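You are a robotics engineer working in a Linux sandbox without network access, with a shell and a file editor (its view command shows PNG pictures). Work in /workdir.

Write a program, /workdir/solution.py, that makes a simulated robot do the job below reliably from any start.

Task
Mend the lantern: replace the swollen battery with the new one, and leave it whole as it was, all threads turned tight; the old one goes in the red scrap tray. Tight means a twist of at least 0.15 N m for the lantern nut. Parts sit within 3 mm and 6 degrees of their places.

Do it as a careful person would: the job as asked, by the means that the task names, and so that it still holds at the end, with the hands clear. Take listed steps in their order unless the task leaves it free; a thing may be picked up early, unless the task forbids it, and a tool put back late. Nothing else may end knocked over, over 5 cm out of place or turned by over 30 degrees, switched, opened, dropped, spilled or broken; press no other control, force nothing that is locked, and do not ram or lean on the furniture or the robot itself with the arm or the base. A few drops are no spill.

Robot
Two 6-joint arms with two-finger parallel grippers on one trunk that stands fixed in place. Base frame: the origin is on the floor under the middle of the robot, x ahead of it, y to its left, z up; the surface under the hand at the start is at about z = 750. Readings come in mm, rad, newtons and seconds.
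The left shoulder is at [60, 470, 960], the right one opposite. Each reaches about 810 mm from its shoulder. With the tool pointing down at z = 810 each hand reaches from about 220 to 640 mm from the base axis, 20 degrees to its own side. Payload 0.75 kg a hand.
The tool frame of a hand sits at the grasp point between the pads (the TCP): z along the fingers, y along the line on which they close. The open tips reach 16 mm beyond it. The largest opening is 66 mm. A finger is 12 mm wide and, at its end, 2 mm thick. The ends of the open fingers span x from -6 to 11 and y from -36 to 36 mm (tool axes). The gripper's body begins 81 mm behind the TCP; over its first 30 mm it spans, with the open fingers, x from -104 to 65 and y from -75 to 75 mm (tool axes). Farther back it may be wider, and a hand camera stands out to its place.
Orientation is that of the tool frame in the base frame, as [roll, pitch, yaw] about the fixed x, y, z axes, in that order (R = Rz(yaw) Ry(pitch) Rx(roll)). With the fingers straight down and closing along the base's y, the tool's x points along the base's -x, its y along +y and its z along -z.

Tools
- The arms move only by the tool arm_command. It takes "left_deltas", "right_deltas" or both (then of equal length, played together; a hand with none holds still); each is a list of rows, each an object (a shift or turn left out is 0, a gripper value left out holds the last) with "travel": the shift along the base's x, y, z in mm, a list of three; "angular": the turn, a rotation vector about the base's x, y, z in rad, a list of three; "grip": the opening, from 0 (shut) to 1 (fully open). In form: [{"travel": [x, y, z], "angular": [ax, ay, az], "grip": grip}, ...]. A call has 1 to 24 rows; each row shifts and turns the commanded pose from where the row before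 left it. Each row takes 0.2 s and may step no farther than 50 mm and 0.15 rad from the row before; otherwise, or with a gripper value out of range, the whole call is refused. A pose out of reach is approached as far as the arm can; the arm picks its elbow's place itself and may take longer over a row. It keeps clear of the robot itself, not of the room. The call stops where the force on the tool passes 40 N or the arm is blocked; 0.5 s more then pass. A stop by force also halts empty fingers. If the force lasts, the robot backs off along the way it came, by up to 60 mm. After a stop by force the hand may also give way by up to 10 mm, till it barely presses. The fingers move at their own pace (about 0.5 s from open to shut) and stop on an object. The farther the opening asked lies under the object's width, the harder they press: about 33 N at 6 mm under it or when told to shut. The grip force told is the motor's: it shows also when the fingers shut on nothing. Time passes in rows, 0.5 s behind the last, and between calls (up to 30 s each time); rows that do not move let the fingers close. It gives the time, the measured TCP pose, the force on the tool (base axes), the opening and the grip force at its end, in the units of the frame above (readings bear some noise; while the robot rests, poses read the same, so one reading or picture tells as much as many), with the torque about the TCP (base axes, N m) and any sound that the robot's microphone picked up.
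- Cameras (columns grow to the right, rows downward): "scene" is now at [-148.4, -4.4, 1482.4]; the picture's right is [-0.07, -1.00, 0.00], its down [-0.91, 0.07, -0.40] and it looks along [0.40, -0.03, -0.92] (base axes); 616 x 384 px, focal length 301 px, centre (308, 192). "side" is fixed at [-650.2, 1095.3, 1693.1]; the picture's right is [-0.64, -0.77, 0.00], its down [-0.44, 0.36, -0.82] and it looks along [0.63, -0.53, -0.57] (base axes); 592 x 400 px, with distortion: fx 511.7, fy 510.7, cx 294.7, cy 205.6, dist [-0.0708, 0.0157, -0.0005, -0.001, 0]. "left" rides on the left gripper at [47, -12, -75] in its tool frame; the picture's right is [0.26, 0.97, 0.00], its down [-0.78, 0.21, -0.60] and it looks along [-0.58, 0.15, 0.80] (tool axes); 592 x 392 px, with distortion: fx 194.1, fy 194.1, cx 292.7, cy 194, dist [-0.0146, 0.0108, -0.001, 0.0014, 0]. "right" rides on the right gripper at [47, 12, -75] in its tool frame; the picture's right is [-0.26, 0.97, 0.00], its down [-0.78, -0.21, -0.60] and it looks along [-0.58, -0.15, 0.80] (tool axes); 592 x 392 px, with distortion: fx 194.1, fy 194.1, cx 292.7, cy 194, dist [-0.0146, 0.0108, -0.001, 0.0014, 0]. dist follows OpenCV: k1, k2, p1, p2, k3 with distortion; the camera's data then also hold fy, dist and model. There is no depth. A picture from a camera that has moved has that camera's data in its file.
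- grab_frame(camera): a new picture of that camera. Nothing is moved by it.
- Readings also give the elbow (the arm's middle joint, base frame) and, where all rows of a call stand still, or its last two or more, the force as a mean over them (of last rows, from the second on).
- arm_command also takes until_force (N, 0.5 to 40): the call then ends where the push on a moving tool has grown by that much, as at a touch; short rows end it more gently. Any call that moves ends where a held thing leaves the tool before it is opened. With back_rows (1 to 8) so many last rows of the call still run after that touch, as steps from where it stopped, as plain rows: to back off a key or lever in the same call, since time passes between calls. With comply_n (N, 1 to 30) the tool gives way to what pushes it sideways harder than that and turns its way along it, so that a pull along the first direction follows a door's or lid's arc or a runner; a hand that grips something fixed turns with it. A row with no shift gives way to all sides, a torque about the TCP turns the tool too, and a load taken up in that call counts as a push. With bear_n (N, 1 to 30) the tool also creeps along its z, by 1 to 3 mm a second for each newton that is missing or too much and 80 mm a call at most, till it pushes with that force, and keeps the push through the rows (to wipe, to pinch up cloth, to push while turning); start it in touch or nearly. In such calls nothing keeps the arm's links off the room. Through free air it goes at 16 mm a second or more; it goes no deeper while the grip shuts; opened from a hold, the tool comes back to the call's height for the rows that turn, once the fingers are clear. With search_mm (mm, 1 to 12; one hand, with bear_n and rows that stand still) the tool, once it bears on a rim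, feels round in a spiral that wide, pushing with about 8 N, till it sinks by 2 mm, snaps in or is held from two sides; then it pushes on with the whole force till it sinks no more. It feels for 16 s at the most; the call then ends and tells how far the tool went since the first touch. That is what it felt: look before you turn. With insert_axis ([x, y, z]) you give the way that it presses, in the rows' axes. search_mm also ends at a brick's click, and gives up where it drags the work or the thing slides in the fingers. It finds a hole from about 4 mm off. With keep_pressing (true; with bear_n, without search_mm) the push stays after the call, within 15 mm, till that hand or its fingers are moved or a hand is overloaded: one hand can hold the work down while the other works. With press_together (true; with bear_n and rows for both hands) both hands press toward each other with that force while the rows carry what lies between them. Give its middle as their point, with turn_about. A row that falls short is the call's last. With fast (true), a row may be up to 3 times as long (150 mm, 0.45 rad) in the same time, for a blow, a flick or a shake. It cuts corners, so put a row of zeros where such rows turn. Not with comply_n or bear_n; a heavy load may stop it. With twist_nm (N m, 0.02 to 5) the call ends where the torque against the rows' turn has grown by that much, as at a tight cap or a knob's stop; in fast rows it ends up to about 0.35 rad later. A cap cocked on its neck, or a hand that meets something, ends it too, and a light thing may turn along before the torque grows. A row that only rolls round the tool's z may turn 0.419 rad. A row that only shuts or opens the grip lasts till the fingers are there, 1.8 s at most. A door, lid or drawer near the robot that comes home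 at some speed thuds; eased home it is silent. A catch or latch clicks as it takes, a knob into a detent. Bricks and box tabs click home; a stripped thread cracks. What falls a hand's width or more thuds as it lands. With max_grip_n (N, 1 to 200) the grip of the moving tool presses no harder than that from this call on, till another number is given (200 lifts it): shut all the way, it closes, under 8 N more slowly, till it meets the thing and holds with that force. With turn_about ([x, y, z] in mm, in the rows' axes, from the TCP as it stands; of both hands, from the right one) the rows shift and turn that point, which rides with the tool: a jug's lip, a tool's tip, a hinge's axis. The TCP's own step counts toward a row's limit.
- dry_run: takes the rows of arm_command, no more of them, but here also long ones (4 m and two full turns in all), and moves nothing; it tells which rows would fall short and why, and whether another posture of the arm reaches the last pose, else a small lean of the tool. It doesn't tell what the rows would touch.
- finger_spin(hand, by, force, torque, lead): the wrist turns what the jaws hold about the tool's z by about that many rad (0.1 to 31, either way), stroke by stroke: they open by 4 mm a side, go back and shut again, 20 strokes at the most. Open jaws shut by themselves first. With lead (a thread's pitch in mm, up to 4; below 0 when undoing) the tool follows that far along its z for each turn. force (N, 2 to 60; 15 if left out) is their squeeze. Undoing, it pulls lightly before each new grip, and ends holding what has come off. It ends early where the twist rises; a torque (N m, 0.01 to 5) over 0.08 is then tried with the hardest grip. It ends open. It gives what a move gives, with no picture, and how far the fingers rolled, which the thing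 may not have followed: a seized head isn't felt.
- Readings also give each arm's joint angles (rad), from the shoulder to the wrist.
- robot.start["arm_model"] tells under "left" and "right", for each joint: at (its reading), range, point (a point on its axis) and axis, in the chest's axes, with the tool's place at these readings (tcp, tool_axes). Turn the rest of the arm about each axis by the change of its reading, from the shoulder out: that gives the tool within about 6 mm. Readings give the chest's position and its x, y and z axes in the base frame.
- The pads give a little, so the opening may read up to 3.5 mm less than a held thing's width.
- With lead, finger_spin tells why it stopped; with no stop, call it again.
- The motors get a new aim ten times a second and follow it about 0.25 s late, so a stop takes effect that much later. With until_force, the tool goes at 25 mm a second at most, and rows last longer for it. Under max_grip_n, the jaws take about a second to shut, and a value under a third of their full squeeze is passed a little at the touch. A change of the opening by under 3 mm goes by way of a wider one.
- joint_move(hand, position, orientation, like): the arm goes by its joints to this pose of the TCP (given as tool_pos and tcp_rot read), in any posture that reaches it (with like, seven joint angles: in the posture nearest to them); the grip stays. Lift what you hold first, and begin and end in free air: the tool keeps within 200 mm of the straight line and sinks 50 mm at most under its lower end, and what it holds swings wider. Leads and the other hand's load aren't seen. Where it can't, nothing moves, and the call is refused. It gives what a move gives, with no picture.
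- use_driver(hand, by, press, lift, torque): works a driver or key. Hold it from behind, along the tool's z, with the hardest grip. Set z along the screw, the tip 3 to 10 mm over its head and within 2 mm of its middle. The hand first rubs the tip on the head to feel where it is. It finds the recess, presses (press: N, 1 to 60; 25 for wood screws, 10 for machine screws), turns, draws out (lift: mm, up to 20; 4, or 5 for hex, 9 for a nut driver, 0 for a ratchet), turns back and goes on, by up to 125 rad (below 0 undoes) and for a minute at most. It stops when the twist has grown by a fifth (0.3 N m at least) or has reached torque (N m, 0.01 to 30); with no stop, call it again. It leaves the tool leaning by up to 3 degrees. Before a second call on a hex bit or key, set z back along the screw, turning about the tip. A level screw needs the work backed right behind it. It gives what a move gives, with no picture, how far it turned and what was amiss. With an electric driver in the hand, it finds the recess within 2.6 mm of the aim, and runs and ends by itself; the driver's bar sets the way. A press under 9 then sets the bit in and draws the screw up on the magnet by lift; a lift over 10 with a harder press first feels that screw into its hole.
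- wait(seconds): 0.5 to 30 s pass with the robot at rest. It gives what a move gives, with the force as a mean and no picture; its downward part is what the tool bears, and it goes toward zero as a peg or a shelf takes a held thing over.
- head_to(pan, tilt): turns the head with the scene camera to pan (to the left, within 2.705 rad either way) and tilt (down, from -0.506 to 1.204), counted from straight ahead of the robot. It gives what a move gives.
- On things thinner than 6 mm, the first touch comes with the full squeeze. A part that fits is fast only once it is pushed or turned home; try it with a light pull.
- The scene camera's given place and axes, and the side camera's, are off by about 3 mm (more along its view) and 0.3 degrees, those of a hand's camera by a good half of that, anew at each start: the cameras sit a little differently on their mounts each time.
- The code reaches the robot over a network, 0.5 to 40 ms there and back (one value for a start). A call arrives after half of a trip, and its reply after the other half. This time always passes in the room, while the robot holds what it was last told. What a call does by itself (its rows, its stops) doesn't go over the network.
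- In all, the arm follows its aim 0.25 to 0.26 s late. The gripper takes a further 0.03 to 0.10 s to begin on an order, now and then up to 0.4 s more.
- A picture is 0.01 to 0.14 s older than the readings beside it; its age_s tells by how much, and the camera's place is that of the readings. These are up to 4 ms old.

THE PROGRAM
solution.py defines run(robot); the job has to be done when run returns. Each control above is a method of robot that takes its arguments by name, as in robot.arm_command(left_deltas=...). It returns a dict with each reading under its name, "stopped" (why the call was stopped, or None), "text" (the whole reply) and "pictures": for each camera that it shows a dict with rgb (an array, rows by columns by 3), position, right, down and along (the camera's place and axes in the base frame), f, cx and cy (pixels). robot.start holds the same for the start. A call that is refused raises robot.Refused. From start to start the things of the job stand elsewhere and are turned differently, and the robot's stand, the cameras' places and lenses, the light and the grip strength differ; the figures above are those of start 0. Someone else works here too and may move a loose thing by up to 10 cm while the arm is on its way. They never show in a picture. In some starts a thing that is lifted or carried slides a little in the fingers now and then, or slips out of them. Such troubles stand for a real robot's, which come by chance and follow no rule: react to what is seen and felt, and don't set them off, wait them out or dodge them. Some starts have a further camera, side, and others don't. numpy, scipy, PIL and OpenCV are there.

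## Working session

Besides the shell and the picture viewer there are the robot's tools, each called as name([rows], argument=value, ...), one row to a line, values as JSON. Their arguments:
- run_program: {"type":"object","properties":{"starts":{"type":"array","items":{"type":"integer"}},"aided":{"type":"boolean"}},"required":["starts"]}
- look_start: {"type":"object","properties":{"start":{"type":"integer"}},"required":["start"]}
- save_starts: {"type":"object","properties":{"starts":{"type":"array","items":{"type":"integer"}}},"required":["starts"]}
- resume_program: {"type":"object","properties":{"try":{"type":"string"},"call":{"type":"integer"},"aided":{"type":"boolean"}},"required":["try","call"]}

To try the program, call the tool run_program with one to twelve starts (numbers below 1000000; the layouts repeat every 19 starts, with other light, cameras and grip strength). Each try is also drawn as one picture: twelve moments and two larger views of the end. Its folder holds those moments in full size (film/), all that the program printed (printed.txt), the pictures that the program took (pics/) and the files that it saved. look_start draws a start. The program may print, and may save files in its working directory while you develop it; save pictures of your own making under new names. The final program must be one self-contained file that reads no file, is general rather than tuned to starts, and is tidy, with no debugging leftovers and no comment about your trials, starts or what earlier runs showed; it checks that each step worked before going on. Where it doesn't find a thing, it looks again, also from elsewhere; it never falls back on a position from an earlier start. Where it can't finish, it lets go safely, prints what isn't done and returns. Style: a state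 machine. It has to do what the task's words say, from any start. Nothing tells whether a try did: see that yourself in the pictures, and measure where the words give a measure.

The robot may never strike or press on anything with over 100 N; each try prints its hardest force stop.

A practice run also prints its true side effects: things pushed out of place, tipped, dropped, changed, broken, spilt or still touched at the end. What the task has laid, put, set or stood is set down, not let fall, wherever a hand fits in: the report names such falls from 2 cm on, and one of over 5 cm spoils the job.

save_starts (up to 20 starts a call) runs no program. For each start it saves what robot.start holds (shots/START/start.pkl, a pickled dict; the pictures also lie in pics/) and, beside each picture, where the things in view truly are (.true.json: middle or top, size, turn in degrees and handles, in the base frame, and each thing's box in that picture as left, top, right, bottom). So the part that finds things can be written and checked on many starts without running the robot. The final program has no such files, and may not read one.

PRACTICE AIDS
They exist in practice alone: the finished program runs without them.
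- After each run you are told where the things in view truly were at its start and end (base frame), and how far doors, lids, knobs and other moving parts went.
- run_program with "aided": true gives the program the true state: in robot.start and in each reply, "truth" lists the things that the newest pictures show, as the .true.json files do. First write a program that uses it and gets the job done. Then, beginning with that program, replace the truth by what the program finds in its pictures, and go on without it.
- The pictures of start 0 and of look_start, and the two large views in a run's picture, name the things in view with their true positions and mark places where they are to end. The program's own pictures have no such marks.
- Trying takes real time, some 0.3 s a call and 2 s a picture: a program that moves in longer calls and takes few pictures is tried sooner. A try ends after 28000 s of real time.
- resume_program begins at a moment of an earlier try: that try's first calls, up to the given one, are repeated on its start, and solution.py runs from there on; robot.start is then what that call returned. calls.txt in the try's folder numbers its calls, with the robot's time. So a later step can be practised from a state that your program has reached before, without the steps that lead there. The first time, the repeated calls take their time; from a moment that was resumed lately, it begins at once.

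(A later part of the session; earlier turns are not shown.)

```bash
cd /workdir; cat src/d_world* src/e_arm*
```

```text
# -------------------------------------------------------------------------------------- estimation

JOINT_PLAY = np.array([0.003, 0.003, 0.003, 0.015, 0.015, 0.015])


def cross_matrix(v):
    return np.cross(np.eye(3), v)


def nudged(T, change):
    return pose(T[:3, 3] + change[3:], turn(change[:3]) @ T[:3, :3])


def twist_matrix(axes, point):
    """Maps a turn about `point` and a shift, both given in `axes`, to a twist about the origin."""
    return np.block([[axes, np.zeros((3, 3))], [cross_matrix(point) @ axes, axes]])


class Frame:
    """An estimated pose that rides on a parent frame, or on none."""

    def __init__(self, world, anchor, spread, parent=None):
        self.world, self.anchor, self.parent = world, anchor, parent
        self.slots = world.allot(spread)

    def carrier(self):
        return self.parent.pose() if self.parent else np.eye(4)

    def local(self):
        return nudged(self.anchor, self.world.state[self.slots])

    def pose(self):
        return self.carrier() @ self.local()

    def jacobian(self):
        """The frame's twist for each change of the world's state."""
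        J = self.parent.jacobian() if self.parent else np.zeros((6, len(self.world.state)))
        J[:, self.slots] += twist_matrix(self.carrier()[:3, :3], self.pose()[:3, 3])
        return J


class Camera(Frame):
    """A camera's frame. It is oriented once it has seen the board."""

    oriented = False


class Thing(Frame):
    """A thing of the job. It stands free, sits on another thing or is held."""

    known = doubtful = has_fallen = False
    hint = None    # where the last search saw something like it, though not well enough

    def __init__(self, world, shape, level=FLOOR):
        super().__init__(world, np.eye(4), np.zeros(6))
        self.shape, self.name, self.level = shape, shape.name, level
        self.skin = np.concatenate([solid.skin() for solid in shape.solids] or [np.zeros((0, 3))])

    def family(self):
        return [self] + [thing for thing in self.world.things if thing.parent is self and thing.known]

    def points(self):
        return apply(self.pose(), self.skin)

    def loosen(self, spread):
        spread = np.array(spread, float)
        if not self.shape.period and not self.parent:
            spread[2] = 0
        self.world.covariance[self.slots, self.slots] += spread ** 2

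    def put(self, local, spread, parent=None):
        """Forgets the thing's pose and starts anew from this one."""
        world = self.world
        self.anchor, self.parent, self.known = local, parent, True
        world.state[self.slots] = world.covariance[self.slots, :] = world.covariance[:, self.slots] = 0
        self.loosen(spread)

    def lies(self):
        return self.pose()[2, 2] < 0.5

    def rest(self):
        """Of its poses over the ground, standing or toppled, the one that is most like its present one."""
        rests = [np.eye(4)] + [rest for rest, _ in self.shape.falls]
        return max(rests, key=lambda rest: rest[2, :3] @ self.pose()[2, :3])

    def lose(self):
        """Takes the thing to have landed in some way, somewhere near where it was."""
        self.put(self.pose(), SLIDING)
        self.known, self.doubtful, self.has_fallen = False, True, True

    def hand_over(self, parent, spread):
        """Lets the thing ride on another parent from where it is."""
        world, here, J = self.world, self.pose(), self.jacobian()
        self.parent = parent
        self.anchor, world.state[self.slots] = inverse(self.carrier()) @ here, 0
        change = np.eye(len(world.state))
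        change[self.slots] = np.linalg.solve(twist_matrix(self.carrier()[:3, :3], here[:3, 3]),
                                             J - parent.jacobian())
        world.covariance = change @ world.covariance @ change.T
        self.loosen(spread)


class World:
    """The Kalman filter over all frames, and the ways to see things in a picture."""

    def __init__(self):
        self.state, self.covariance, self.things = np.zeros(0), np.zeros((0, 0)), []
        self.board, self.tray = self.add(BOARD), self.add(TRAY, TABLE)
        self.base, self.deck, self.globe, self.nut, self.new, self.old = (
            self.add(shape) for shape in (BASE, DECK, GLOBE, NUT, NEW, OLD))
        self.green = self.base, self.deck, self.globe
        self.first_picture = self.changes = None    # the head's first picture, and where its last like one differs

    def add(self, shape, level=FLOOR):
        self.things.append(Thing(self, shape, level))
        return self.things[-1]

    def allot(self, spread):
        slots = len(self.state) + np.arange(len(spread))
        self.state = np.pad(self.state, (0, len(spread)))
        self.covariance = np.pad(self.covariance, (0, len(spread)))
        self.covariance[slots, slots] = np.square(spread)
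        return slots

    def save(self):
        return self.state.copy(), self.covariance.copy(), [(t.anchor, t.parent, t.known) for t in self.things]

    def restore(self, saved):
        self.state, self.covariance = saved[0].copy(), saved[1].copy()
        for thing, kept in zip(self.things, saved[2]):
            thing.anchor, thing.parent, thing.known = kept

    def on_board(self, points, margin=0.0):
        local = np.abs(apply(inverse(self.board.pose()), points))
        return (local[..., 0] < 210 - margin) & (local[..., 1] < 105 - margin)

    def note_changes(self, picture):
        self.first_picture = self.first_picture or picture
        self.changes = picture.changes(self.first_picture)

    def has_changed(self, points):
        picture = self.first_picture
        return picture.read(self.changes, picture.project(apply(inverse(picture.given), points)))

    def outline(self, picture, camera, things):
        """The features of these things, cut down to the edges that the picture should show."""
        eye, to_camera = camera.pose()[:3, 3], inverse(camera.pose())
        blockers = [(thing, inverse(thing.pose())) for thing in self.things[1:] if thing.known]
        items = []
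        for thing, feature in [(thing, feature) for thing in things for feature in thing.shape.features]:
            edges = moved(thing.pose(), feature.edges)
            sight, seen = unit(edges[:, 0] - eye), apply(to_camera, edges[:, 0])
            facing, pixels = (sight[:, None] * edges[:, 3:]).sum(-1) < 0, picture.project(seen)
            keep = np.flatnonzero((facing[:, 0] != facing[:, 1]) & (seen[:, 2] > 20) & picture.shows(pixels)
                                  & (np.abs((sight * edges[:, 1]).sum(1)) < 0.93))
            if len(keep) < 6 or np.ptp(pixels, axis=0).max() < 4.5:
                continue
            keep = keep[::1 + int(1 / (np.median(np.linalg.norm(np.diff(pixels, axis=0), axis=1)) + 0.1))]
            beside = edges[keep, 0] + 1.2 * unit(edges[keep, 2])
            within = picture.project(apply(to_camera, edges[keep, 0] - 2 * feature.sign * unit(edges[keep, 2])))
            clear = ~picture.read(picture.glare, within) | (feature.channel == 'light')
            ground = eye + (beside - eye) * (FLOOR - eye[2]) / (beside[:, 2:] - eye[2])
            if feature.against == BOARD.name:
                clear &= self.on_board(ground, 2)
            elif feature.against == 'table':
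                clear &= ~self.on_board(ground, -2) & thing.has_fallen & (thing.parent is None)
            for other, to_other in blockers:
                entry = np.min([solid.entry(*apply(to_other, [eye]), apply(to_other, beside))
                                for solid in other.shape.solids], axis=0)
                clear &= entry > 1 - 1.5 / np.linalg.norm(beside - eye, axis=1)
                if feature.against in (BOARD.name, 'table') or feature.against == 'no green' and other in self.green:
                    clear &= np.isinf(entry)
                elif feature.against == other.name:
                    clear &= np.isfinite(entry)
            if clear.sum() >= 6:
                items.append((thing, feature._replace(edges=feature.edges[keep[clear]])))
        return items

    def fit(self, picture, camera, outline):
        """Corrects the state by the edges that `outline()` lists.

        Returns the share of those edges that were found where they belong, and how many there are.
        """
        prior, identity = self.state.copy(), np.eye(len(self.state))
        for stage, share in enumerate((1, 0.6, 0.3, 0.1, 0)):
            if stage % 2 == 0:
                items = outline()
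            if not items:
                return 0.0, 0
            terms = [self.measure(picture, camera, frame, feature, share) for frame, feature in items]
            linear = self.state.copy()
            for narrowing in (1, 0.8, 0.6, 0.5):
                information, pull = 0 * identity, 0 * prior
                for (_, feature), (rows, J, offset, found, reach, _) in zip(items, terms):
                    scale = np.maximum(0.3 * reach * narrowing, feature.blur)
                    miss = (offset - rows @ (J @ (self.state - linear))) / scale
                    weight = found / (scale * (1 + miss ** 2)) ** 2 * min(1, 20 / len(rows))
                    rows_1 = np.column_stack([rows, offset + rows @ (J @ (linear - prior))])
                    sums = weight @ rows_1    # blur widens or narrows each feature as a whole
                    moments = rows_1.T @ (rows_1 * weight[:, None]) - np.outer(sums, sums) / (weight.sum() + 20)
                    information += J.T @ moments[:6, :6] @ J
                    pull += J.T @ moments[:6, 6]
                posterior = np.linalg.solve(identity + self.covariance @ information, self.covariance)
                self.state = prior + posterior @ pull
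        self.covariance = (posterior + posterior.T) / 2
        shares = [np.mean(found & stepped & (np.abs(offset) < 0.6 + feature.blur))
                  for (_, feature), (_, _, offset, found, _, stepped) in zip(items, terms)]
        counts = [len(feature.edges) for _, feature in items]
        return np.average(shares, weights=np.minimum(counts, 30)), sum(counts)

    def measure(self, picture, camera, frame, feature, share):
        """Looks for a feature's edges, as far off as `share` of their uncertainty allows."""
        view = camera.pose()
        edges = moved(inverse(view) @ frame.pose(), feature.edges)
        pixels, normals = picture.trace(edges)
        slopes = ((picture.project(edges[:, :1] + 0.01 * np.eye(3)) - pixels[:, None]) * normals[:, None]).sum(-1)
        slopes = slopes @ view[:3, :3].T / 0.01
        rows = np.hstack([np.cross(apply(view, edges[:, 0]), slopes), slopes])
        J = frame.jacobian() - camera.jacobian()
        spread = np.sqrt(np.maximum((rows @ (J @ self.covariance @ J.T) * rows).sum(1), 0))
        reach = 1.6 + feature.blur + share * np.minimum(2.5 * spread, 30)
        offset, found = picture.find_edges(feature, pixels, normals, reach)
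        return rows, J, offset, found, reach, picture.has_step(feature, pixels, normals, np.full(len(pixels), 2.0))

    def seeds(self, picture, camera, thing, height, channel, grain):
        """The points at this height over the work place where the picture has the channel's colour."""
        seeds = np.mgrid[150:760:grain, -600:600:grain, 0:1].reshape(3, -1).T + Z * thing.level
        if thing.has_fallen:
            seeds[~self.on_board(seeds), 2] = TABLE
            seeds = seeds[self.on_board(seeds) | self.on_board(seeds, -160) & self.has_changed(seeds + Z * height)]
        elif thing is not self.board:
            seeds = seeds[self.on_board(seeds, -330 if thing is self.tray else -40 * (channel != 'dark'))]
        seeds += Z * height
        pixels = picture.project(apply(inverse(camera.pose()), seeds))
        coloured = picture.read(picture.channels[channel], pixels) > CHANNELS[channel].level
        return seeds[picture.shows(pixels) & coloured]

    def guesses(self, picture, camera, thing):
        """The few poses of a free-standing thing and its riders that suit the picture's colours best."""
        to_camera, shape = inverse(camera.pose()), thing.shape
        riders = [(t.shape, np.eye(4) if t is thing else t.local()) for t in thing.family()
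                  if t is thing or t not in (self.old, self.new)]
        features = [(feature._replace(edges=feature.edges[::2 + len(feature.edges) // 100]), local)
                    for rider, local in riders for feature in rider.features[:None if rider.falls else 1]
                    if feature.against != TRAY.name and (feature.against != 'table' or thing.has_fallen)]
        top, on_top = max(riders, key=lambda rider: rider[1][2, 3])
        size = np.linalg.norm(shape.features[0].edges[:, 0, :2], axis=1).max()
        found = []
        for rest, marks in [(np.eye(4), top.marks), *shape.falls * thing.has_fallen]:
            for mark, channel in marks:
                mark = apply(on_top, mark)
                seeds = self.seeds(picture, camera, thing, apply(rest, mark)[2], channel, shape.grain)
                is_off = ~self.on_board(seeds) & thing.has_fallen
                counts = {BOARD.name: ~is_off, 'table': is_off}
                for yaw in np.arange(0, shape.period or 1e-9, min(0.25, 1.2 * shape.grain / size + 0.03)):
                    spin = upright((0, 0, 0), yaw) @ rest
                    places = seeds - apply(spin, mark)
                    shifts = places @ to_camera[:3, :3].T
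                    hits, shown = sum(picture.support(feature, to_camera @ spin @ local, shifts, shape.grain)
                                      * counts.get(feature.against, 1) for feature, local in features)
                    share = hits / (shown + 6)
                    found += [(share[k], shifted(spin, places[k])) for k in np.argsort(-share)[:6]]
        best = []
        for score, guess in sorted(found, key=lambda item: -item[0])[:60]:
            if (len(best) < 4 + 4 * thing.has_fallen and score > 0.15
                    and all(apart(guess, T) > 10 or angle_between(guess, T) > 0.6 for T in best)
                    and self.has_room(thing, guess, -6) and not self.is_twin(picture, camera, thing, guess)):
                best.append(guess)
        return best

    def find_leaflet(self, picture, camera):
        """How far left of the board's middle the white leaflet begins: at the board's end, if that can't be seen."""
        board, steps = self.board.pose(), np.arange(222, 340, 2)
        points = [[(x * np.sign(board[1, 0]), y, TABLE - FLOOR) for x in steps] for y in range(-70, 71, 10)]
        light = picture.read(picture.channels['light'], picture.project(apply(inverse(camera.pose()) @ board, points)))
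        white = light > (np.median(light.min(1)) + np.median(light[:, -10:])) / 2 + 5
        return np.percentile(steps[white.argmax(1)], 15) - 3

    def has_room(self, thing, T, least):
        """Whether the thing could be at this pose without running into another that stands free."""
        return all(room(other.shape.solids, other.pose(), apply(T, thing.skin)) > least for other in self.things[2:]
< truncated lines 284-309 >
...g in (self.old, self.new) else ():
            flip = pose(Z * LABEL, turn(axis * np.pi)) @ pose(Z * -LABEL)    # a label is the same either way round
            yield 0.9, 0.1, partial(thing.put, thing.local() @ flip, play / 2, thing.parent)
        for slide in (8, 16, 24, 32) if thing.parent else ():    # a held thing may have slid down in the fingers
            local = inverse(thing.carrier()) @ raised(thing.pose(), -slide)
            yield 0.72, 0.08, partial(thing.put, local, 2 * play, thing.parent)

    def locate(self, picture, camera, thing, search=False):
        """Updates a thing and its riders from the picture. Tells whether the picture shows it."""
        def attempt(handicap, enough=20):
            nonlocal best, outcome
            share, count = self.fit(picture, camera, lambda: self.outline(picture, camera, thing.family()))
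            score = share * min(1, count / enough) - handicap * max(1, 60 / (count + 1))
            if score > best and (not search or self.has_room(thing, thing.pose(), -4)):
                best, outcome = score, self.save()
            self.restore(before)
            return count

        best, before, outcome = 0, self.save(), None
        expected = attempt(0) if thing.known else 0
        for worth, handicap, set_up in self.second_tries(picture, camera, thing) if thing.known else ():
            if best < worth:
                set_up()
                attempt(handicap)
        guesses = self.guesses(picture, camera, thing) if search and best < 0.72 else []
        thing.hint = apply(guesses[0], thing.shape.marks[0][0]) if guesses else None
        for guess in guesses:
            period, change = thing.shape.period or 1e-6, yaw_of(thing.pose()) - yaw_of(guess)
            guess = guess @ upright((0, 0, 0), period * round(change / period))    # the nearest yaw that looks alike
            lies, strayed = guess[2, 2] < 0.5, thing.has_fallen * min(1, apart(guess, thing.pose()) / 250)
            thing.put(guess, ASKEW if lies else SLIDING * [1, 1, 2, *[thing.shape.grain / 3] * 3])
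            attempt(0.1 + 0.05 * strayed, 100 if lies else 35)
        if best < (0.45 if search or thing is self.board else 0.3):
            thing.doubtful |= (best < 0.13 and expected >= 30 and not thing.parent
                               and thing is not self.board and self.in_view(picture, camera, thing))
            return False
        self.restore(outcome)
        thing.doubtful = False
        return True

    def fills_tray(self, picture, camera):
        """Whether something that is not red lies in the scrap tray."""
        points = np.mgrid[-44:45:4, -44:45:4, 18:19].reshape(3, -1).T
        pixels = picture.project(apply(inverse(camera.pose()) @ self.tray.pose(), points))
        warm = picture.read(picture.channels['warm'], pixels)
        return np.mean(warm < 0.3 * np.percentile(warm, 75)) > 0.03


# -------------------------------------------------------------------------------------------- arms

JOINTS = [0, 1, 3, 4, 5, 6]    # the moving joints among the seven that are read
FULL_GAP = 66.0
WRIST = 199.7    # from the wrist's middle to the TCP
REACH = 598.0    # from the shoulder to the wrist's middle
ROLL = 2.8    # the last joint's range, either way
STILL = dict(travel=[0, 0, 0])
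DRIFT = np.array([0.002, 0.002, 0.002, 0.8, 0.8, 0.8])    # what the model of an arm's errors misses


class Setback(Exception):
    """A step did not work out. The job goes on from a fresh look."""


class Doubt(Setback):
    """A setback after which a thing has to be found anew."""

    def __init__(self, thing, message):
        super().__init__(message)
        thing.doubtful = True


class Linkage:
    """An arm's joints, with their estimated errors: the tool's true pose for any readings."""

    def __init__(self, world, start, side):
        model, chest = start['arm_model'][side], np.array(start['chest position'])
        self.zero, self.points, self.axes = (np.array(model[key], float)[JOINTS] for key in ('at', 'point', 'axis'))
        self.points, self.axes = self.points + chest, unit(self.axes)
        self.home = pose(model['tcp'] + chest, nearest_rotation(np.transpose(model['tool_axes'])))
        self.shoulder, self.angles, self.world = self.points[1], self.zero, world
        self.offsets = world.allot(np.zeros(6))
        T, twists = self.chain(self.unchain(pose((400, 0.2 * self.shoulder[1], 900), DOWN), self.zero))
        slopes = twists[3:] - cross_matrix(T[:3, 3]) @ twists[:3]    # the errors turn the tool more than they shift it
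        world.covariance[np.ix_(self.offsets, self.offsets)] = np.linalg.inv(np.eye(6) / 0.06 ** 2
                                                                              + slopes.T @ slopes / 6 ** 2)
        self.stand = world.allot(np.full(3, 3.0))
        self.drift = world.allot(DRIFT)

    def chain(self, angles):
        """The tool's pose at these exact angles, and each joint's twist."""
        T, axes, points = np.eye(4), [], []
        for axis, point, angle in zip(self.axes, self.points, angles - self.zero):
            axes.append(T[:3, :3] @ axis)
            points.append(apply(T, point))
            R = turn(axis * angle)
            T = T @ pose(point - R @ point, R)
        return T @ self.home, np.hstack([axes, np.cross(points, axes)]).T

    def unchain(self, goal, angles):
        """The exact angles near these that give the pose."""
        for _ in range(25):
            T, twists = self.chain(angles)
            J = np.vstack([twists[:3] * 300, twists[3:] - cross_matrix(T[:3, 3]) @ twists[:3]])
            miss = np.r_[turn_of(goal @ inverse(T)) * 300, goal[:3, 3] - T[:3, 3]]
            if np.abs(miss).max() < 0.02:
                break
            step = np.linalg.solve(J.T @ J + np.eye(6), J.T @ miss)
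            angles = angles + step * min(1, 0.2 / np.abs(step).max())
        return angles

    def errors(self):
        state = self.world.state
        return state[self.offsets], state[self.drift] + np.r_[0, 0, 0, state[self.stand]]

    def pose(self):
        offsets, drift = self.errors()
        return nudged(self.chain(self.angles + offsets)[0], drift)

    def solve(self, goal, near):
        """The readings at which the tool is truly at the goal."""
        offsets, drift = self.errors()
        return self.unchain(nudged(goal, -drift), near + offsets) - offsets

    def jacobian(self):
        T, twists = self.chain(self.angles + self.errors()[0])
        J = np.zeros((6, len(self.world.state)))
        J[:, self.offsets] = twists
        J[3:, self.stand] = np.eye(3)
        J[:, self.drift] = twist_matrix(np.eye(3), T[:3, 3])
        return J

    def loosen(self, spread):
        self.world.covariance[self.offsets, self.offsets] += np.square(spread)

    def tilt(self, by):
        """Takes the tool to be turned by this much more than was thought."""
        angles = self.angles + self.errors()[0]
        goal = nudged(self.chain(angles)[0], np.r_[by, 0, 0, 0])
        self.world.state[self.offsets] += self.unchain(goal, angles) - angles

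    def wander(self, distance):
        """Lets the drift fade and grow unknown as the tool moves on."""
        world, kept = self.world, np.exp(-0.03 - distance / 400)
        world.state[self.drift] *= kept
        world.covariance[self.drift, :] *= kept
        world.covariance[:, self.drift] *= kept
        world.covariance[self.drift, self.drift] += (1 - kept ** 2) * DRIFT ** 2


class Arm:
    """Moves one tool to true poses, leading each joint by what its friction makes it lag."""

    def __init__(self, robot, world, side):
        self.robot, self.side, self.load, self.views = robot, side, None, 0
        self.parked = self.pressing = False
        self.opening = FULL_GAP    # the gap with which the fingers last went round something
        self.tool = Linkage(world, robot.start, side)
        self.learned = np.zeros((2, 6))
        self.take(robot.start)
        self.command = self.last_view = self.reading
        mount = inverse(self.reading) @ Picture(robot.start['pictures'][side]).given
        self.camera = Camera(world, mount, [0.003] * 3 + [2.0] * 3, self.tool)

    def take(self, reply):
        side = self.side
        axes = Rotation.from_euler('xyz', reply[side + '_tcp_rot']).as_matrix()
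        self.reading, self.joints = pose(reply[side + '_tool_pos'], axes), reply[side + '_joint angles']
        self.tool.angles = self.tool.unchain(self.reading, np.array(self.joints)[JOINTS])
        self.gap, self.stopped = reply[side + '_finger_gap'], reply.get('stopped')
        self.twist = reply[side + '_wrist_torque'][2]

    def picture(self):
        step = inverse(self.last_view) @ self.reading
        self.tool.wander(np.linalg.norm(step[:3, 3]) + 30 * np.linalg.norm(turn_of(step)))
        self.last_view, self.views = self.reading, self.views + 1
        return Picture(self.robot.grab_frame(camera=self.side)['pictures'][self.side])

    def pose(self):
        return self.tool.pose()

    def wrist(self, T):
        """From the shoulder to the wrist, with the tool at T."""
        return T[:3, 3] - WRIST * T[:3, 2] - self.tool.shoulder

    def heading(self, T):
        """The bearing of the arm and the roll of its wrist, with the tool at T."""
        x, y, _ = self.wrist(T)
        return np.arctan2(y, x), wrap(yaw_of(T[:3, :3] @ DOWN) - np.arctan2(y, x))

    def bend(self, T):
        """The angle between the forearm and the tool, with the tool at T."""
        wrist = self.wrist(T)
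        slope = np.arcsin(unit(wrist)[2]) - np.arccos(min(1, np.linalg.norm(wrist) / (REACH + 8)))
        return np.arccos((unit(wrist * [1, 1, 0]) * np.cos(slope) + Z * np.sin(slope)) @ T[:3, 2])

    def in_reach(self, T):
        """The pose, drawn level towards the shoulder as far as it lies out of reach."""
        x, y, z = self.wrist(T)
        return shifted(T, np.array([x, y, 0]) * min(0, np.sqrt(REACH ** 2 - z ** 2) / np.hypot(x, y) - 1))

    def path(self, start, goal, step):
        """Poses along the straight way, easing in and out, with the wrist rolling within its range."""
        yaws = [sum(self.heading(T)) for T in (start, goal)]
        a, b = (np.r_[T[:3, 3], turn_of(turn(-Z * yaw) @ T[:3, :3] @ DOWN), yaw] for T, yaw in zip((start, goal), yaws))
        count = int(max(np.linalg.norm((b - a)[:3]) / step, np.linalg.norm((b - a)[3:]) / 0.13)) + 1
        shares = np.cumsum([0.5] + [1] * (count - 1) + [0.5]) / count if count > 1 else [1]
        return [self.in_reach(pose(v[:3], turn(Z * v[6]) @ turn(v[3:6]) @ DOWN))
                for v in (a + (b - a) * share for share in shares)]

    def lag(self, way):
        """By how much each joint's aim has to lead it, moving this way (-1, 0 or 1)."""
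        sag = 8.3e-5 * np.linalg.norm(self.wrist(self.reading)[:2])
        ahead, back = self.learned + [[0.003, 0.002, 0.002, 0.004, 0.007, 0.005],
                                      [-0.003, -0.004 - sag, -0.018, -0.004, -0.007, -0.005]]
        return (ahead + back) / 2 + way * (ahead - back) / 2

    def send(self, rows):
        """Plays rows. After a stop the robot takes the measured pose for the commanded one."""
        self.parked = False
        for k in range(0, len(rows), 24):
            self.take(self.robot.arm_command(**{self.side + '_deltas': rows[k:k + 24]}))
            if self.stopped:
                self.command = self.reading
                break

    def rows_to(self, aim, shift=0.0):
        """The rows that take the command to these joint angles, and on by a shift."""
        goal = shifted(self.tool.chain(aim)[0], shift)
        travel, angular = goal[:3, 3] - self.command[:3, 3], turn_of(goal @ inverse(self.command))
        count = int(max(np.linalg.norm(travel) / 48, np.linalg.norm(angular) / 0.148)) + 1
        self.command, self.pressing = goal, False
        return [dict(travel=(travel / count).tolist(), angular=(angular / count).tolist()) for _ in range(count)]

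    def line(self, goal, step=30.0, gap=None, free=True):
        """Moves straight to a true pose. `free` says that nothing will be touched on the way."""
        angles, rows = self.tool.angles, []
        for T in self.path(self.pose(), goal, step):
            following = self.tool.solve(T, angles)
            way = np.sign(following - angles) * (np.abs(following - angles) > 0.0008)
            angles = np.where(way, following, angles)
            rows += self.rows_to(angles + self.lag(way))
        if gap is not None:
            rows[0]['grip'], self.opening = gap / FULL_GAP, gap
        self.send(rows + [STILL])
        if self.stopped:
            raise Setback(f'the {self.side} arm was stopped: {self.stopped}')
        if free:
            short = np.clip(0.25 * (angles - self.tool.angles), -0.002, 0.002)
            self.learned = np.clip(self.learned + short * [way > 0, way < 0], -0.015, 0.015)

    def is_at(self, goal, level, height=2.0):
        here = self.pose()
        return (apart(here, goal) < level and abs(here[2, 3] - goal[2, 3]) < height
                and angle_between(goal, here) < 0.012 * level)

    def settle(self, goal, level):
        """Corrects in free air until the tool is this near to the goal, or as near as it gets."""
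        for _ in range(6):
            if not self.is_at(self.in_reach(goal), level):
                self.line(goal)

    def bear(self, force=0.0, lean=0.0):
        """Rows that make the tool press down with about this force and lean towards a shift, or rest."""
        lever = np.linalg.norm(self.wrist(self.reading)[:2])
        push = np.array([0, lever / 265e3, 290 / 227e3, 0, 0, 0]) * force
        rows = self.rows_to(self.tool.angles + self.lag(np.array([0, force > 0, 0, 0, 0, 0])) + push, lean)
        self.pressing = force > 0
        return rows

    def roll(self, yaw, rate=0.41):
        """Rows that turn only the wrist's last joint, by this angle about the upward vertical."""
        count = int(abs(yaw) / rate) + 1
        vector = -self.command[:3, 2] * yaw
        self.command = pose(self.command[:3, 3], turn(vector) @ self.command[:3, :3])
        return [dict(angular=(vector / count).tolist()) for _ in range(count)]

    def clamps(self, thing):
        """Whether the fingers stand as far apart as they do on this thing."""
        return any(abs(self.gap - width) < 4 for width in thing.shape.grip.widths)

    def grip(self, gap):
        self.send([dict(grip=min(1.0, gap / FULL_GAP))])

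    def rest_at(self, position):
        """Goes by the joints to a pose nearby that is given outright, so that the command is exactly known."""
        self.take(self.robot.joint_move(hand=self.side, position=list(position), orientation=[np.pi, 0.0, np.pi],
                                        like=list(self.joints)))
        self.command, self.parked = self.reading if self.stopped else pose(position, DOWN), True
```

```bash
cd /workdir; cat src/f_plan* src/g_hands*
```

```text
# ---------------------------------------------------------------------------------------- planning

# A place for a thing: its pose on what it will rest on (None: the work place), and how far above
# that pose the thing is free of it.
Place = namedtuple('Place', 'local parent rise')
Move = namedtuple('Move', 'arm hold place')
TRUNK = np.mgrid[104:165:20, -450:601:12, 837:838].reshape(3, -1).T    # the robot keeps its hands out of this edge


def first(option):
    return option[0]


def pose_of(place):
    return place.parent.pose() @ place.local if place.parent else place.local


def holds_of(thing):
    """The tool's poses in the frame of a thing that it holds, as (cost, hold) pairs."""
    grip = thing.shape.grip
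    for rank, yaw in enumerate(grip.yaws):
        for lean in (0.8, 1.2, 1.57, 1.95, 2.3) if thing.lies() else (0,) if thing.shape is NUT else (0, 0.2, 0.4):
            for slant in {lean, -lean}:
                axes, cost = turn(Z * yaw) @ DOWN @ turn(Y * slant), rank // 2 * bool(thing.shape.period)
                if thing.lies():
                    yield from ((abs(z - 34) / 6, pose(Z * z - 15 * axes[:, 2], axes)) for z in (20, 37, 48))
                else:
                    yield cost + max(3 * (grip.lean - slant), 10 * (slant - grip.lean)), pose(Z * grip.height, axes)


def shortfall(value, least, wish):
    """A cost that is 0 from `wish` up, grows to 1 at `least` and is infinite under that."""
    return np.inf if value < least else max(0, (wish - value) / (wish - least)) ** 2


class Planner:
    """Chooses arms, grips, free spots and clear ways."""

    def __init__(self, world, arms):
        self.world, self.arms = world, arms
        self.leaflet = 220.0    # its distance from the board's middle
        self.slack = 0.0    # by how much the usual margins may be cut
        self.failures = []    # the arms and tool poses with which a grip or a fit has failed

    def obstacles(self, *ignored):
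        """Points on all things, on the trunk and on a wall for the leaflet that stands at the board's left end."""
        board = self.world.board.pose()
        wall = np.mgrid[0:1, -120:121:15, 0:271:15].reshape(3, -1).T + X * self.leaflet * np.sign(board[1, 0])
        return np.concatenate([TRUNK, apply(board, wall)] + [thing.points() for thing in self.world.things
                                                             if thing.known and thing not in ignored])

    def judge(self, thing, parent, slack=0, ignored=None):
        """A function for the cost of taking or leaving the thing at a place on this parent, infinite if none."""
        snug, slack = 1 - slack, slack + self.slack
        near = [other for other in parent.family() if other is not thing] if parent else []
        around, beneath = self.obstacles(thing, ignored, *near), [other.points() for other in near]
        gripper = gripper_solids(thing.shape.grip.opening)

        def effort(arm, hold, place):
            T = pose_of(place) @ hold
            cost = (3 * shortfall(REACH - np.linalg.norm(arm.wrist(raised(T, place.rise))), -slack, 30)
                    + 3 * shortfall(np.linalg.norm(arm.wrist(T)[:2]), 200, 280)
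                    + 3 * shortfall(ROLL - abs(arm.heading(T)[1]) + min(0, -0.9 - T[2, 2]), -slack / 50, ROLL)
                    + shortfall(-T[2, 2], 0.5, 0.6)
                    + shortfall(apply(T, [(-104, 0, -81), (65, 0, -68)])[:, 2].min() - FLOOR, 15, 40)
                    + 4 * sum(by is arm and apart(T, P) < 15 and angle_between(T, P) < 0.15 for by, P in self.failures)
                    + sum(2 * shortfall(0.9 - abs(arm.bend(raised(T, lift)) - 1.25), 0, 0.2) for lift in (0, 120)))
            if cost < np.inf and beneath:
                cost += 3 * shortfall(room(gripper, T, np.concatenate(beneath)), snug, 9)
            for lift in (0, 40, 80):
                if cost < np.inf:
                    P = arm.in_reach(raised(T, lift))
                    cost += 4 * shortfall(min(room(gripper, P, around),
                                              room(thing.shape.solids, P @ inverse(hold), around) + 3), 4 - slack, 25)
            return cost
        return effort

    def holds(self, thing, places, ignored=None):
        """The ways to hold a thing at one of these places, as (cost, arm, hold), each arm's best first."""
        effort, options = self.judge(thing, places[0].parent, ignored=ignored), []
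        for arm in self.arms:
            found = [(cost + min(effort(arm, hold, place) for place in places), arm, hold)
                     for cost, hold in holds_of(thing)]
            options += sorted((option for option in found if option[0] < np.inf), key=first)[:16]
        return options

    def move(self, thing, holds, places, afterwards, slack):
        """The best way to take a thing by one of these holds to one of these (cost, place) pairs, or None.

        `afterwards(place)` is what a place will cost later on.
        """
        effort = self.judge(thing, places[0][1].parent, slack)
        options = [(taking + leaving + arm.parked, Move(arm, hold, place))
                   for taking, arm, hold in holds for leaving, place in places]
        best, least, tried, later = None, np.inf, 0, {}
        for cost, move in sorted(options, key=first):
            if cost >= least or tried > 400:
                break
            if afterwards and id(move.place) not in later:
                later[id(move.place)] = afterwards(move.place)
            cost += later.get(id(move.place), 0)
            if cost < least:
                cost += effort(*move)
                tried += cost < np.inf
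            if cost < least:
                best, least = move, cost
        return best

    def onward_cost(self, thing, places):
        """A function for the cost of taking the thing on from a spot to one of these places."""
        holds, effort = self.holds(thing, places), self.judge(thing, None)
        return lambda spot: min((cost + effort(arm, hold, spot) for cost, arm, hold in holds), default=np.inf)

    def hindrance(self, thing, other):
        """A function for how much harder it gets to take the other thing, with this one on a spot."""
        holds = sorted(self.holds(other, [Place(other.pose(), None, 20)], thing), key=first)[:4]
        gripper = gripper_solids(other.shape.grip.opening)

        def extra(spot):
            points = apply(spot.local, thing.skin)
            return min([15] + [cost - holds[0][0] + 4 * shortfall(room(gripper, other.pose() @ hold, points), 4, 25)
                               for cost, _, hold in holds])
        return extra if holds and not other.parent else None

    def spots(self, thing, rest=np.eye(4), later=()):
        """Free places on the board, as (cost, place) pairs, that leave room for the things set aside later."""
        world, board = self.world, self.world.board.pose()
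        taken = [apply(inverse(board), other.points())[:, :2] for other in world.things[1:]
                 if other.known and other is not thing and not other.parent]
        grid = np.mgrid[-190:191:10, -90:91:10].reshape(2, -1).T
        places = apply(board, np.column_stack([grid, 0 * grid[:, 0]]))
        far = np.array([np.linalg.norm(places[:, :2] - arm.tool.shoulder[:2], axis=1) for arm in self.arms])
        for item in (*later, thing):
            is_battery, tree, options = item in (world.old, world.new), cKDTree(np.concatenate(taken)), []
            foot = apply(rest, item.skin) if item is thing else item.skin
            foot = foot[ConvexHull(foot[:, :2]).vertices]
            foot = np.concatenate([foot + share * (np.roll(foot, 1, 0) - foot) for share in (0, 0.33, 0.67)])
            reach = np.clip(((far.max(0) if is_battery else far[0]) - 510) / 50, 0, None) ** 2
            for yaw in np.arange(8) * np.pi / 4 if item.shape.period else [0]:
                outline = grid[:, None] + apply(upright((0, 0, 0), yaw), foot)[:, :2]
                gap = np.minimum(tree.query(outline)[0].min(1), tree.query(grid)[0] - 10)
                rim = ([210, 105] - np.abs(outline)).min((1, 2))
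                cost = (8 * np.clip(1 - gap / (70 if item is world.nut else 40), 0, None) ** 2 + reach
                        + 3 * np.clip(1 - rim / 25, 0, None) ** 2 + np.minimum(gap, 100) / 100)
                cost += 4 * np.clip(1 - np.linalg.norm(places[:, :2] - world.base.pose()[:2, 3], axis=1) / 150, 0, None)
                options += [(cost[k], k, yaw, outline[k]) for k in np.flatnonzero((gap > 7) & (rim > 9))]
            options.sort(key=first)
            taken += [option[3] for option in options[:1]]
        return [(cost, Place(upright(places[k], yaw_of(board) + yaw + extra) @ rest, None, 20))
                for cost, k, yaw, _ in options[:3000 if thing.lies() else 500 if thing.shape.period else 50]
                for extra in ([0] if thing.shape.period else np.arange(8) * np.pi / 4)]

    def route(self, arm, goal, gap):
        """The two corners of the lowest clear way to the goal: up, across and down."""
        start, load = arm.pose(), arm.load
        points, gripper = self.obstacles(load), gripper_solids(gap)
        lowest = max(start[2, 3], goal[2, 3], FLOOR + (0 if load or apart(start, goal) < 30 else 190))
        for height in np.arange(lowest, max(lowest + 1, 1110), 12):
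            corners = [arm.in_reach(raised(T, height - T[2, 3])) for T in (start, goal)]
            way = arm.path(*corners, 12)
            if (all(room(gripper, T, points) > 10 for T in way)
                    and (not load or all(room(load.shape.solids, T @ load.local(), points) > 16 for T in way))):
                break
        return corners

    def sweep(self, arm, position, gap):
        """The widest range of yaws through which the tool can roll here, or None."""
        bearing = arm.heading(pose(position, DOWN))[0]
        yaws = bearing + np.linspace(-2.65, 2.65, 54)
        points, gripper = self.obstacles(*self.world.base.family(), self.world.nut), gripper_solids(gap)
        rooms = np.array([room(gripper, pose(position, turn(Z * yaw) @ DOWN), points) for yaw in yaws])
        for margin in (15, 5, -5, -15):
            ends = np.flatnonzero(np.diff(np.r_[0, rooms > margin, 0])).reshape(-1, 2)
            begin, end = max(ends, key=np.ptp, default=(0, 0))
            if end - begin > 20:
                return yaws[begin], yaws[end - 1]
        return None


# ---------------------------------------------------------------------------------------- handling

PARKS = dict(left=(300.0, 430.0, 1100.0), right=(300.0, -430.0, 1100.0))
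GAZES = ((0.1, 0.95), (0.4, 0.85), (-0.3, 1.05))    # the head's pan and tilt
OVERVIEWS = (('left', 60, 0), ('right', -90, 0), ('left', 110, -1.2), ('right', -150, 1.2), ('left', 0, 1.5),
             ('right', -60, -1.5))    # a hand, its place left of the board's middle and its yaw
NEAR = 40.0    # how far above a grip the hand takes its last look
NUDGES = [upright((x, y, 0), yaw) for x, y, yaw in (    # offsets for one try after another at a snug fit
    (0, 0, 0), (0, 0, 0), (1, 0, 0.02), (-1, 0, -0.02), (0, 1, -0.02), (0, -1, 0.02),
    (1.5, 1.5, 0), (-1.5, -1.5, 0), (1.5, -1.5, 0.04), (-1.5, 1.5, -0.04))]


class Hands:
    """Looking, going, taking and putting down, each with its own check."""

    def __init__(self, robot):
        self.robot, self.world = robot, World()
        self.head = Camera(self.world, np.eye(4), [0.005] * 3 + [3, 3, 4])
        self.arms = self.left, self.right = [Arm(robot, self.world, side) for side in PARKS]
        self.planner = Planner(self.world, self.arms)
        self.seats = {}    # each part's place in the lantern
        self.view = None    # the last picture and its camera

    # Looking

    def study(self, picture, camera, wanted):
        """Updates all that the picture shows and searches it for the wanted things. Returns what was seen."""
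        world, seen, self.view = self.world, [], (picture, camera)
        for thing in world.things:
            if not thing.parent and (thing.known or thing in wanted) and (camera.oriented or thing is world.board):
                if world.locate(picture, camera, thing, thing in wanted):
                    seen += thing.family()
                    camera.oriented = True
        return seen

    def look(self, arm, *wanted):
        if arm.load and not arm.clamps(arm.load):
            raise Setback(f'the {arm.load.name} has left the fingers')
        picture, world, held = arm.picture(), self.world, []
        if arm.views <= 3 and arm.gap > FULL_GAP - 2:
            world.fit(picture, arm.camera, lambda: [(arm.tool, Feature(finger_edges(arm.gap), 'light', -1))])
        for hull in finger_hulls(arm.gap):
            picture.cover(apply(inverse(arm.camera.local()), hull))
        if arm.load:
            arm.load.loosen(arm.load.shape.grip.play / 3)
            held = [arm.load] * world.locate(picture, arm.camera, arm.load)
            for solid in arm.load.shape.solids:
                picture.cover(apply(inverse(arm.camera.pose()) @ arm.load.pose(), solid.skin()))
        return held + self.study(picture, arm.camera, wanted)

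    def gaze(self, pan, tilt, *wanted):
        """Looks with the head, with both arms out of its way."""
        for arm in (self.right, self.left):
            self.park(arm)
        self.robot.head_to(pan=pan, tilt=tilt)
        picture = Picture(self.robot.grab_frame(camera='scene')['pictures']['scene'])
        self.head.anchor = picture.given
        if (pan, tilt) == GAZES[0]:
            self.world.note_changes(picture)
        return self.study(picture, self.head, wanted)

    def hover(self, arm, goal, *wanted):
        """Looks from a pose above all things."""
        self.cross(arm, arm.in_reach(goal), FULL_GAP)
        arm.line(arm.in_reach(goal))
        return self.look(arm, *wanted)

    def overview(self, side, left, yaw, *wanted):
        goal = pose(self.world.board.pose()[:3, 3] + (-50, left, 270), turn(Z * yaw) @ DOWN)
        return self.hover(getattr(self, side), goal, *wanted)

    def orient(self, arm):
        """Shows the board to a hand's camera that has not seen it yet."""
        for view in OVERVIEWS:
            if view[0] == arm.side and not arm.camera.oriented:
                self.overview(*view)
        if not arm.camera.oriented:
            raise Setback(f'the {arm.side} camera does not find the board')

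    def look_down(self, point, *wanted):
        """Looks down on a point of the work place with the free hand that is best placed for it."""
        goal = pose((point[0] - 25, min(point[1], self.world.board.pose()[1, 3] + 150), FLOOR + 190), DOWN)
        arm = min((arm for arm in self.arms if not arm.load),
                  key=lambda arm: np.linalg.norm(arm.wrist(goal)) + 100 * arm.parked)
        self.orient(arm)
        return self.hover(arm, goal, *wanted)

    def find(self, *things):
        """Looks with the head, then with the hands from several sides, until all these things are seen."""
        looks = [partial(self.gaze, *way) for way in GAZES]
        looks += [partial(self.overview, *view) for view in OVERVIEWS if not getattr(self, view[0]).load]
        missing = list(things)
        for look in looks:
            if missing and (self.world.board.known or look.func == self.gaze):
                seen = look(*missing)
                for thing in missing:
                    if thing not in seen and thing.has_fallen and thing.hint is not None:
                        seen += self.look_down(thing.hint, thing)
                missing = [thing for thing in missing if thing not in seen]
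        if missing:
            raise Setback('not found: ' + ', '.join(thing.name for thing in missing))

    def peer(self, thing, places, spread):
        """Looks down on the lantern and returns the one of these places in it that shows the thing, or None."""
        def score(place):
            world.restore(saved)
            thing.put(place.local, spread, place.parent)
            return world.fit(*self.view, lambda: world.outline(*self.view, [thing]))[0]

        world = self.world
        self.look_down(world.base.pose()[:3, 3])
        saved = world.save()
        best = max(places, key=score)
        if score(best) < 0.5:
            world.restore(saved)
            return None
        thing.doubtful = False
        return best

    # Going

    def park(self, arm):
        if not arm.parked:
            here, goal = arm.pose(), pose(PARKS[arm.side], DOWN)
            arm.line(raised(here, max(0, goal[2, 3] - here[2, 3])))
            arm.line(goal, 40)
            arm.rest_at(PARKS[arm.side])

    def cross(self, arm, goal, gap=None):
        """Goes up and across until it is over the goal, with the other arm out of the way."""
        self.park(self.left if arm is self.right else self.right)
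        up, over = self.planner.route(arm, goal, gap or arm.gap)
        if up[2, 3] > arm.pose()[2, 3] + 3:
            arm.line(raised(arm.pose(), up[2, 3] - arm.pose()[2, 3]), 20, free=False)
        arm.line(over, gap=gap)

    def follow(self, arm, goal, needed=None):
        """Looks again and returns the goal, unless a needed thing is gone or the goal has changed too much."""
        before = goal()
        if needed not in self.look(arm) + [None]:
            raise Doubt(needed.parent or needed, f'the {needed.name} is not where it was')
        if apart(before, goal()) > 18 or angle_between(before, goal()) > 0.35:
            raise Setback('the goal has moved')
        return goal()

    def travel(self, arm, goal, gap=None):
        """Crosses over to the goal and comes down to it, unless something in view is no longer in its place."""
        self.cross(arm, goal(), gap)
        if not arm.is_at(goal(), 8, 15):
            aim = self.follow(arm, goal)
            for thing in self.world.things[1:]:
                if thing.doubtful:
                    raise Setback(f'the {thing.name} has moved')
            arm.line(aim)

    def align(self, arm, goal, needed, level):
        """Looks and corrects until the tool is this near to the goal."""
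        for _ in range(4):
            aim = self.follow(arm, goal, needed)
            was_near = arm.is_at(arm.in_reach(aim), 4 * level, 6)
            arm.settle(aim, level)
            if was_near:
                return

    def lower(self, arm, goal, start, end, give=4):
        """Goes down in stages, to the end or until it lags by `give`. Returns its height over the goal."""
        for lift in np.linspace(start, end, int(abs(start - end) / 6) + 2)[1:]:
            arm.line(raised(goal, lift), 4, free=False)
            height = arm.pose()[2, 3] - goal[2, 3]
            if height > lift + give:
                break
        return height

    # Taking and putting down

    def holder(self, thing):
        return next((arm for arm in self.arms if arm.load is thing), None)

    def place_of(self, thing):
        return Place(thing.local(), thing.parent, self.seats[thing].rise if thing.parent is self.world.base else 20)

    def reach_round(self, arm, thing, hold):
        """Brings the open fingers round a thing."""
        def goal(lift=0.0):
            return raised(thing.pose() @ hold, lift)

        self.orient(arm)
        self.travel(arm, lambda: goal(NEAR), thing.shape.grip.opening)
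        self.align(arm, lambda: goal(NEAR), thing, 1.5)
        arm.line(goal(22), 10)
        if self.lower(arm, goal(), 22, 0, 8) > 8:
            self.planner.failures.append((arm, goal()))
            raise Doubt(thing, f'the fingers were held up over the {thing.name}')
        self.align(arm, goal, thing, 1.0)

    def close_on(self, arm, thing):
        arm.grip(0)
        if not arm.clamps(thing):
            self.planner.failures.append((arm, arm.pose()))
            raise Doubt(thing, f'the fingers closed to {arm.gap} mm on the {thing.name}')
        if thing.parent:
            thing.parent.loosen(SLIDING / 3)

    def take(self, arm, thing, hold):
        """Grips a thing and lifts it clear. If it slides in the fingers, it is put back."""
        self.reach_round(arm, thing, hold)
        self.close_on(arm, thing)
        place = self.place_of(thing)
        thing.hand_over(arm.tool, thing.shape.grip.play)
        arm.load, gripped = thing, thing.local()
        arm.line(raised(arm.pose(), place.rise), 8, free=False)
        if place.parent:
            place.parent.loosen(SLIDING / 2)
        if thing not in self.look(arm):
            raise Setback(f'the {thing.name} is not well in hand')
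        if (arm.pose() @ gripped - thing.pose())[2, 3] > 6:
            self.put_down(arm, place)
            raise Setback(f'the {thing.name} slid in the fingers')

    def seat(self, arm, place, depth=10):
        """Lowers the load to its place, and tries anew where it is held up. Tells whether it got there."""
        def goal(lift, nudge=np.eye(4)):
            return raised(pose_of(place) @ nudge, lift) @ inverse(thing.local())

        def height():
            return (thing.pose() - pose_of(place))[2, 3]

        thing, level = arm.load, 0.6 if place.parent is self.world.base else 2.5
        if apart(thing.pose(), pose_of(place)) > 4:
            self.travel(arm, lambda: goal(place.rise))
        for nudge in NUDGES:
            if height() > place.rise - 7:
                lift = place.rise
                self.align(arm, lambda: goal(lift, nudge), place.parent, level)
            else:    # part of the way in, where each further sideways move would drag the lantern along
                lift = height()
                arm.line(goal(lift, nudge), free=False)
            if self.planner.judge(thing, place.parent, slack=6)(arm, inverse(thing.local()), place) == np.inf:
                raise Setback(f'the place for the {thing.name} is no longer free')
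            self.lower(arm, goal(0, nudge), lift, -depth)
            if place.parent:
                place.parent.loosen(SLIDING / 3)
            self.look(arm)
            if height() < 2:
                return True
            arm.line(raised(arm.pose(), 6), 4, free=False)
        self.planner.failures.append((arm, goal(0)))
        return False

    def let_go(self, arm, place):
        thing, here = arm.load, arm.load.pose()
        arm.send(arm.bear())
        arm.grip(thing.shape.grip.opening)
        arm.load = None
        if place.parent is self.world.base:
            thing.put(place.local, SEATED * 3, place.parent)
        else:
            there = pose_of(place)
            here = pose((*here[:2, 3], there[2, 3]), turn(Z * yaw_of(here @ inverse(there))) @ there[:3, :3])
            thing.put(inverse(place.parent.pose()) @ here if place.parent else here, SLIDING / 2, place.parent)

    def put_down(self, arm, place):
        """Leaves the load at its place, if it goes there. Tells whether it did."""
        thing = arm.load
        if not self.seat(arm, place):
            return False
        self.let_go(arm, place)
        arm.line(raised(arm.pose(), NEAR), 10, free=False)
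        if thing not in self.look(arm):
            raise Doubt(thing.parent or thing, f'the {thing.name} is not where it was put')
        return True

    def carry(self, thing, places, afterwards=None):
        """Takes a thing to one of the places that `places()` offers. Tells whether it got there."""
        def plan(holds, slack):
            options = places()
            return options and self.planner.move(thing, holds, options, afterwards, slack)

        arm = self.holder(thing)
        if not arm:
            move = plan(self.planner.holds(thing, [self.place_of(thing)]), 0)
            if not move:
                return False
            arm = move.arm
            self.take(arm, thing, move.hold)
        move = plan([(0, arm, inverse(thing.local()))], 3)
        return bool(move) and self.put_down(arm, move.place)

    def set_aside(self, thing, later=(), afterwards=None):
        """Puts a thing on a free spot of the board, leaving room for the later ones if it can."""
        afterwards = afterwards or self.planner.hindrance(thing, self.world.new)
        for spared in (later, ()):
            if self.carry(thing, lambda: self.planner.spots(thing, thing.rest(), spared), afterwards):
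                return
        message = f'no arm can bring the {thing.name} to a free spot'
        raise Setback(message) if thing.parent else Doubt(thing, message)

    def make_room(self, thing):
        """Moves a part away that keeps the fingers from a thing."""
        world, here = self.world, [self.place_of(thing)]
        if not self.holder(thing) and not self.planner.holds(thing, here):
            for other in (world.nut, world.globe, world.deck, world.new):
                if other is not thing and not other.parent and self.planner.holds(thing, here, other):
                    return self.set_aside(other, afterwards=self.planner.hindrance(other, thing))

    def deliver(self, thing, places):
        """Takes a thing to one of these places, by way of a spot on the board where one grip can't do it."""
        self.make_room(thing)
        for _ in range(3):
            if self.carry(thing, lambda: places):
                return
            self.set_aside(thing, afterwards=self.planner.onward_cost(thing, [place for _, place in places[:16]]))
        raise Setback(f'no arm can bring the {thing.name} to its place')
```

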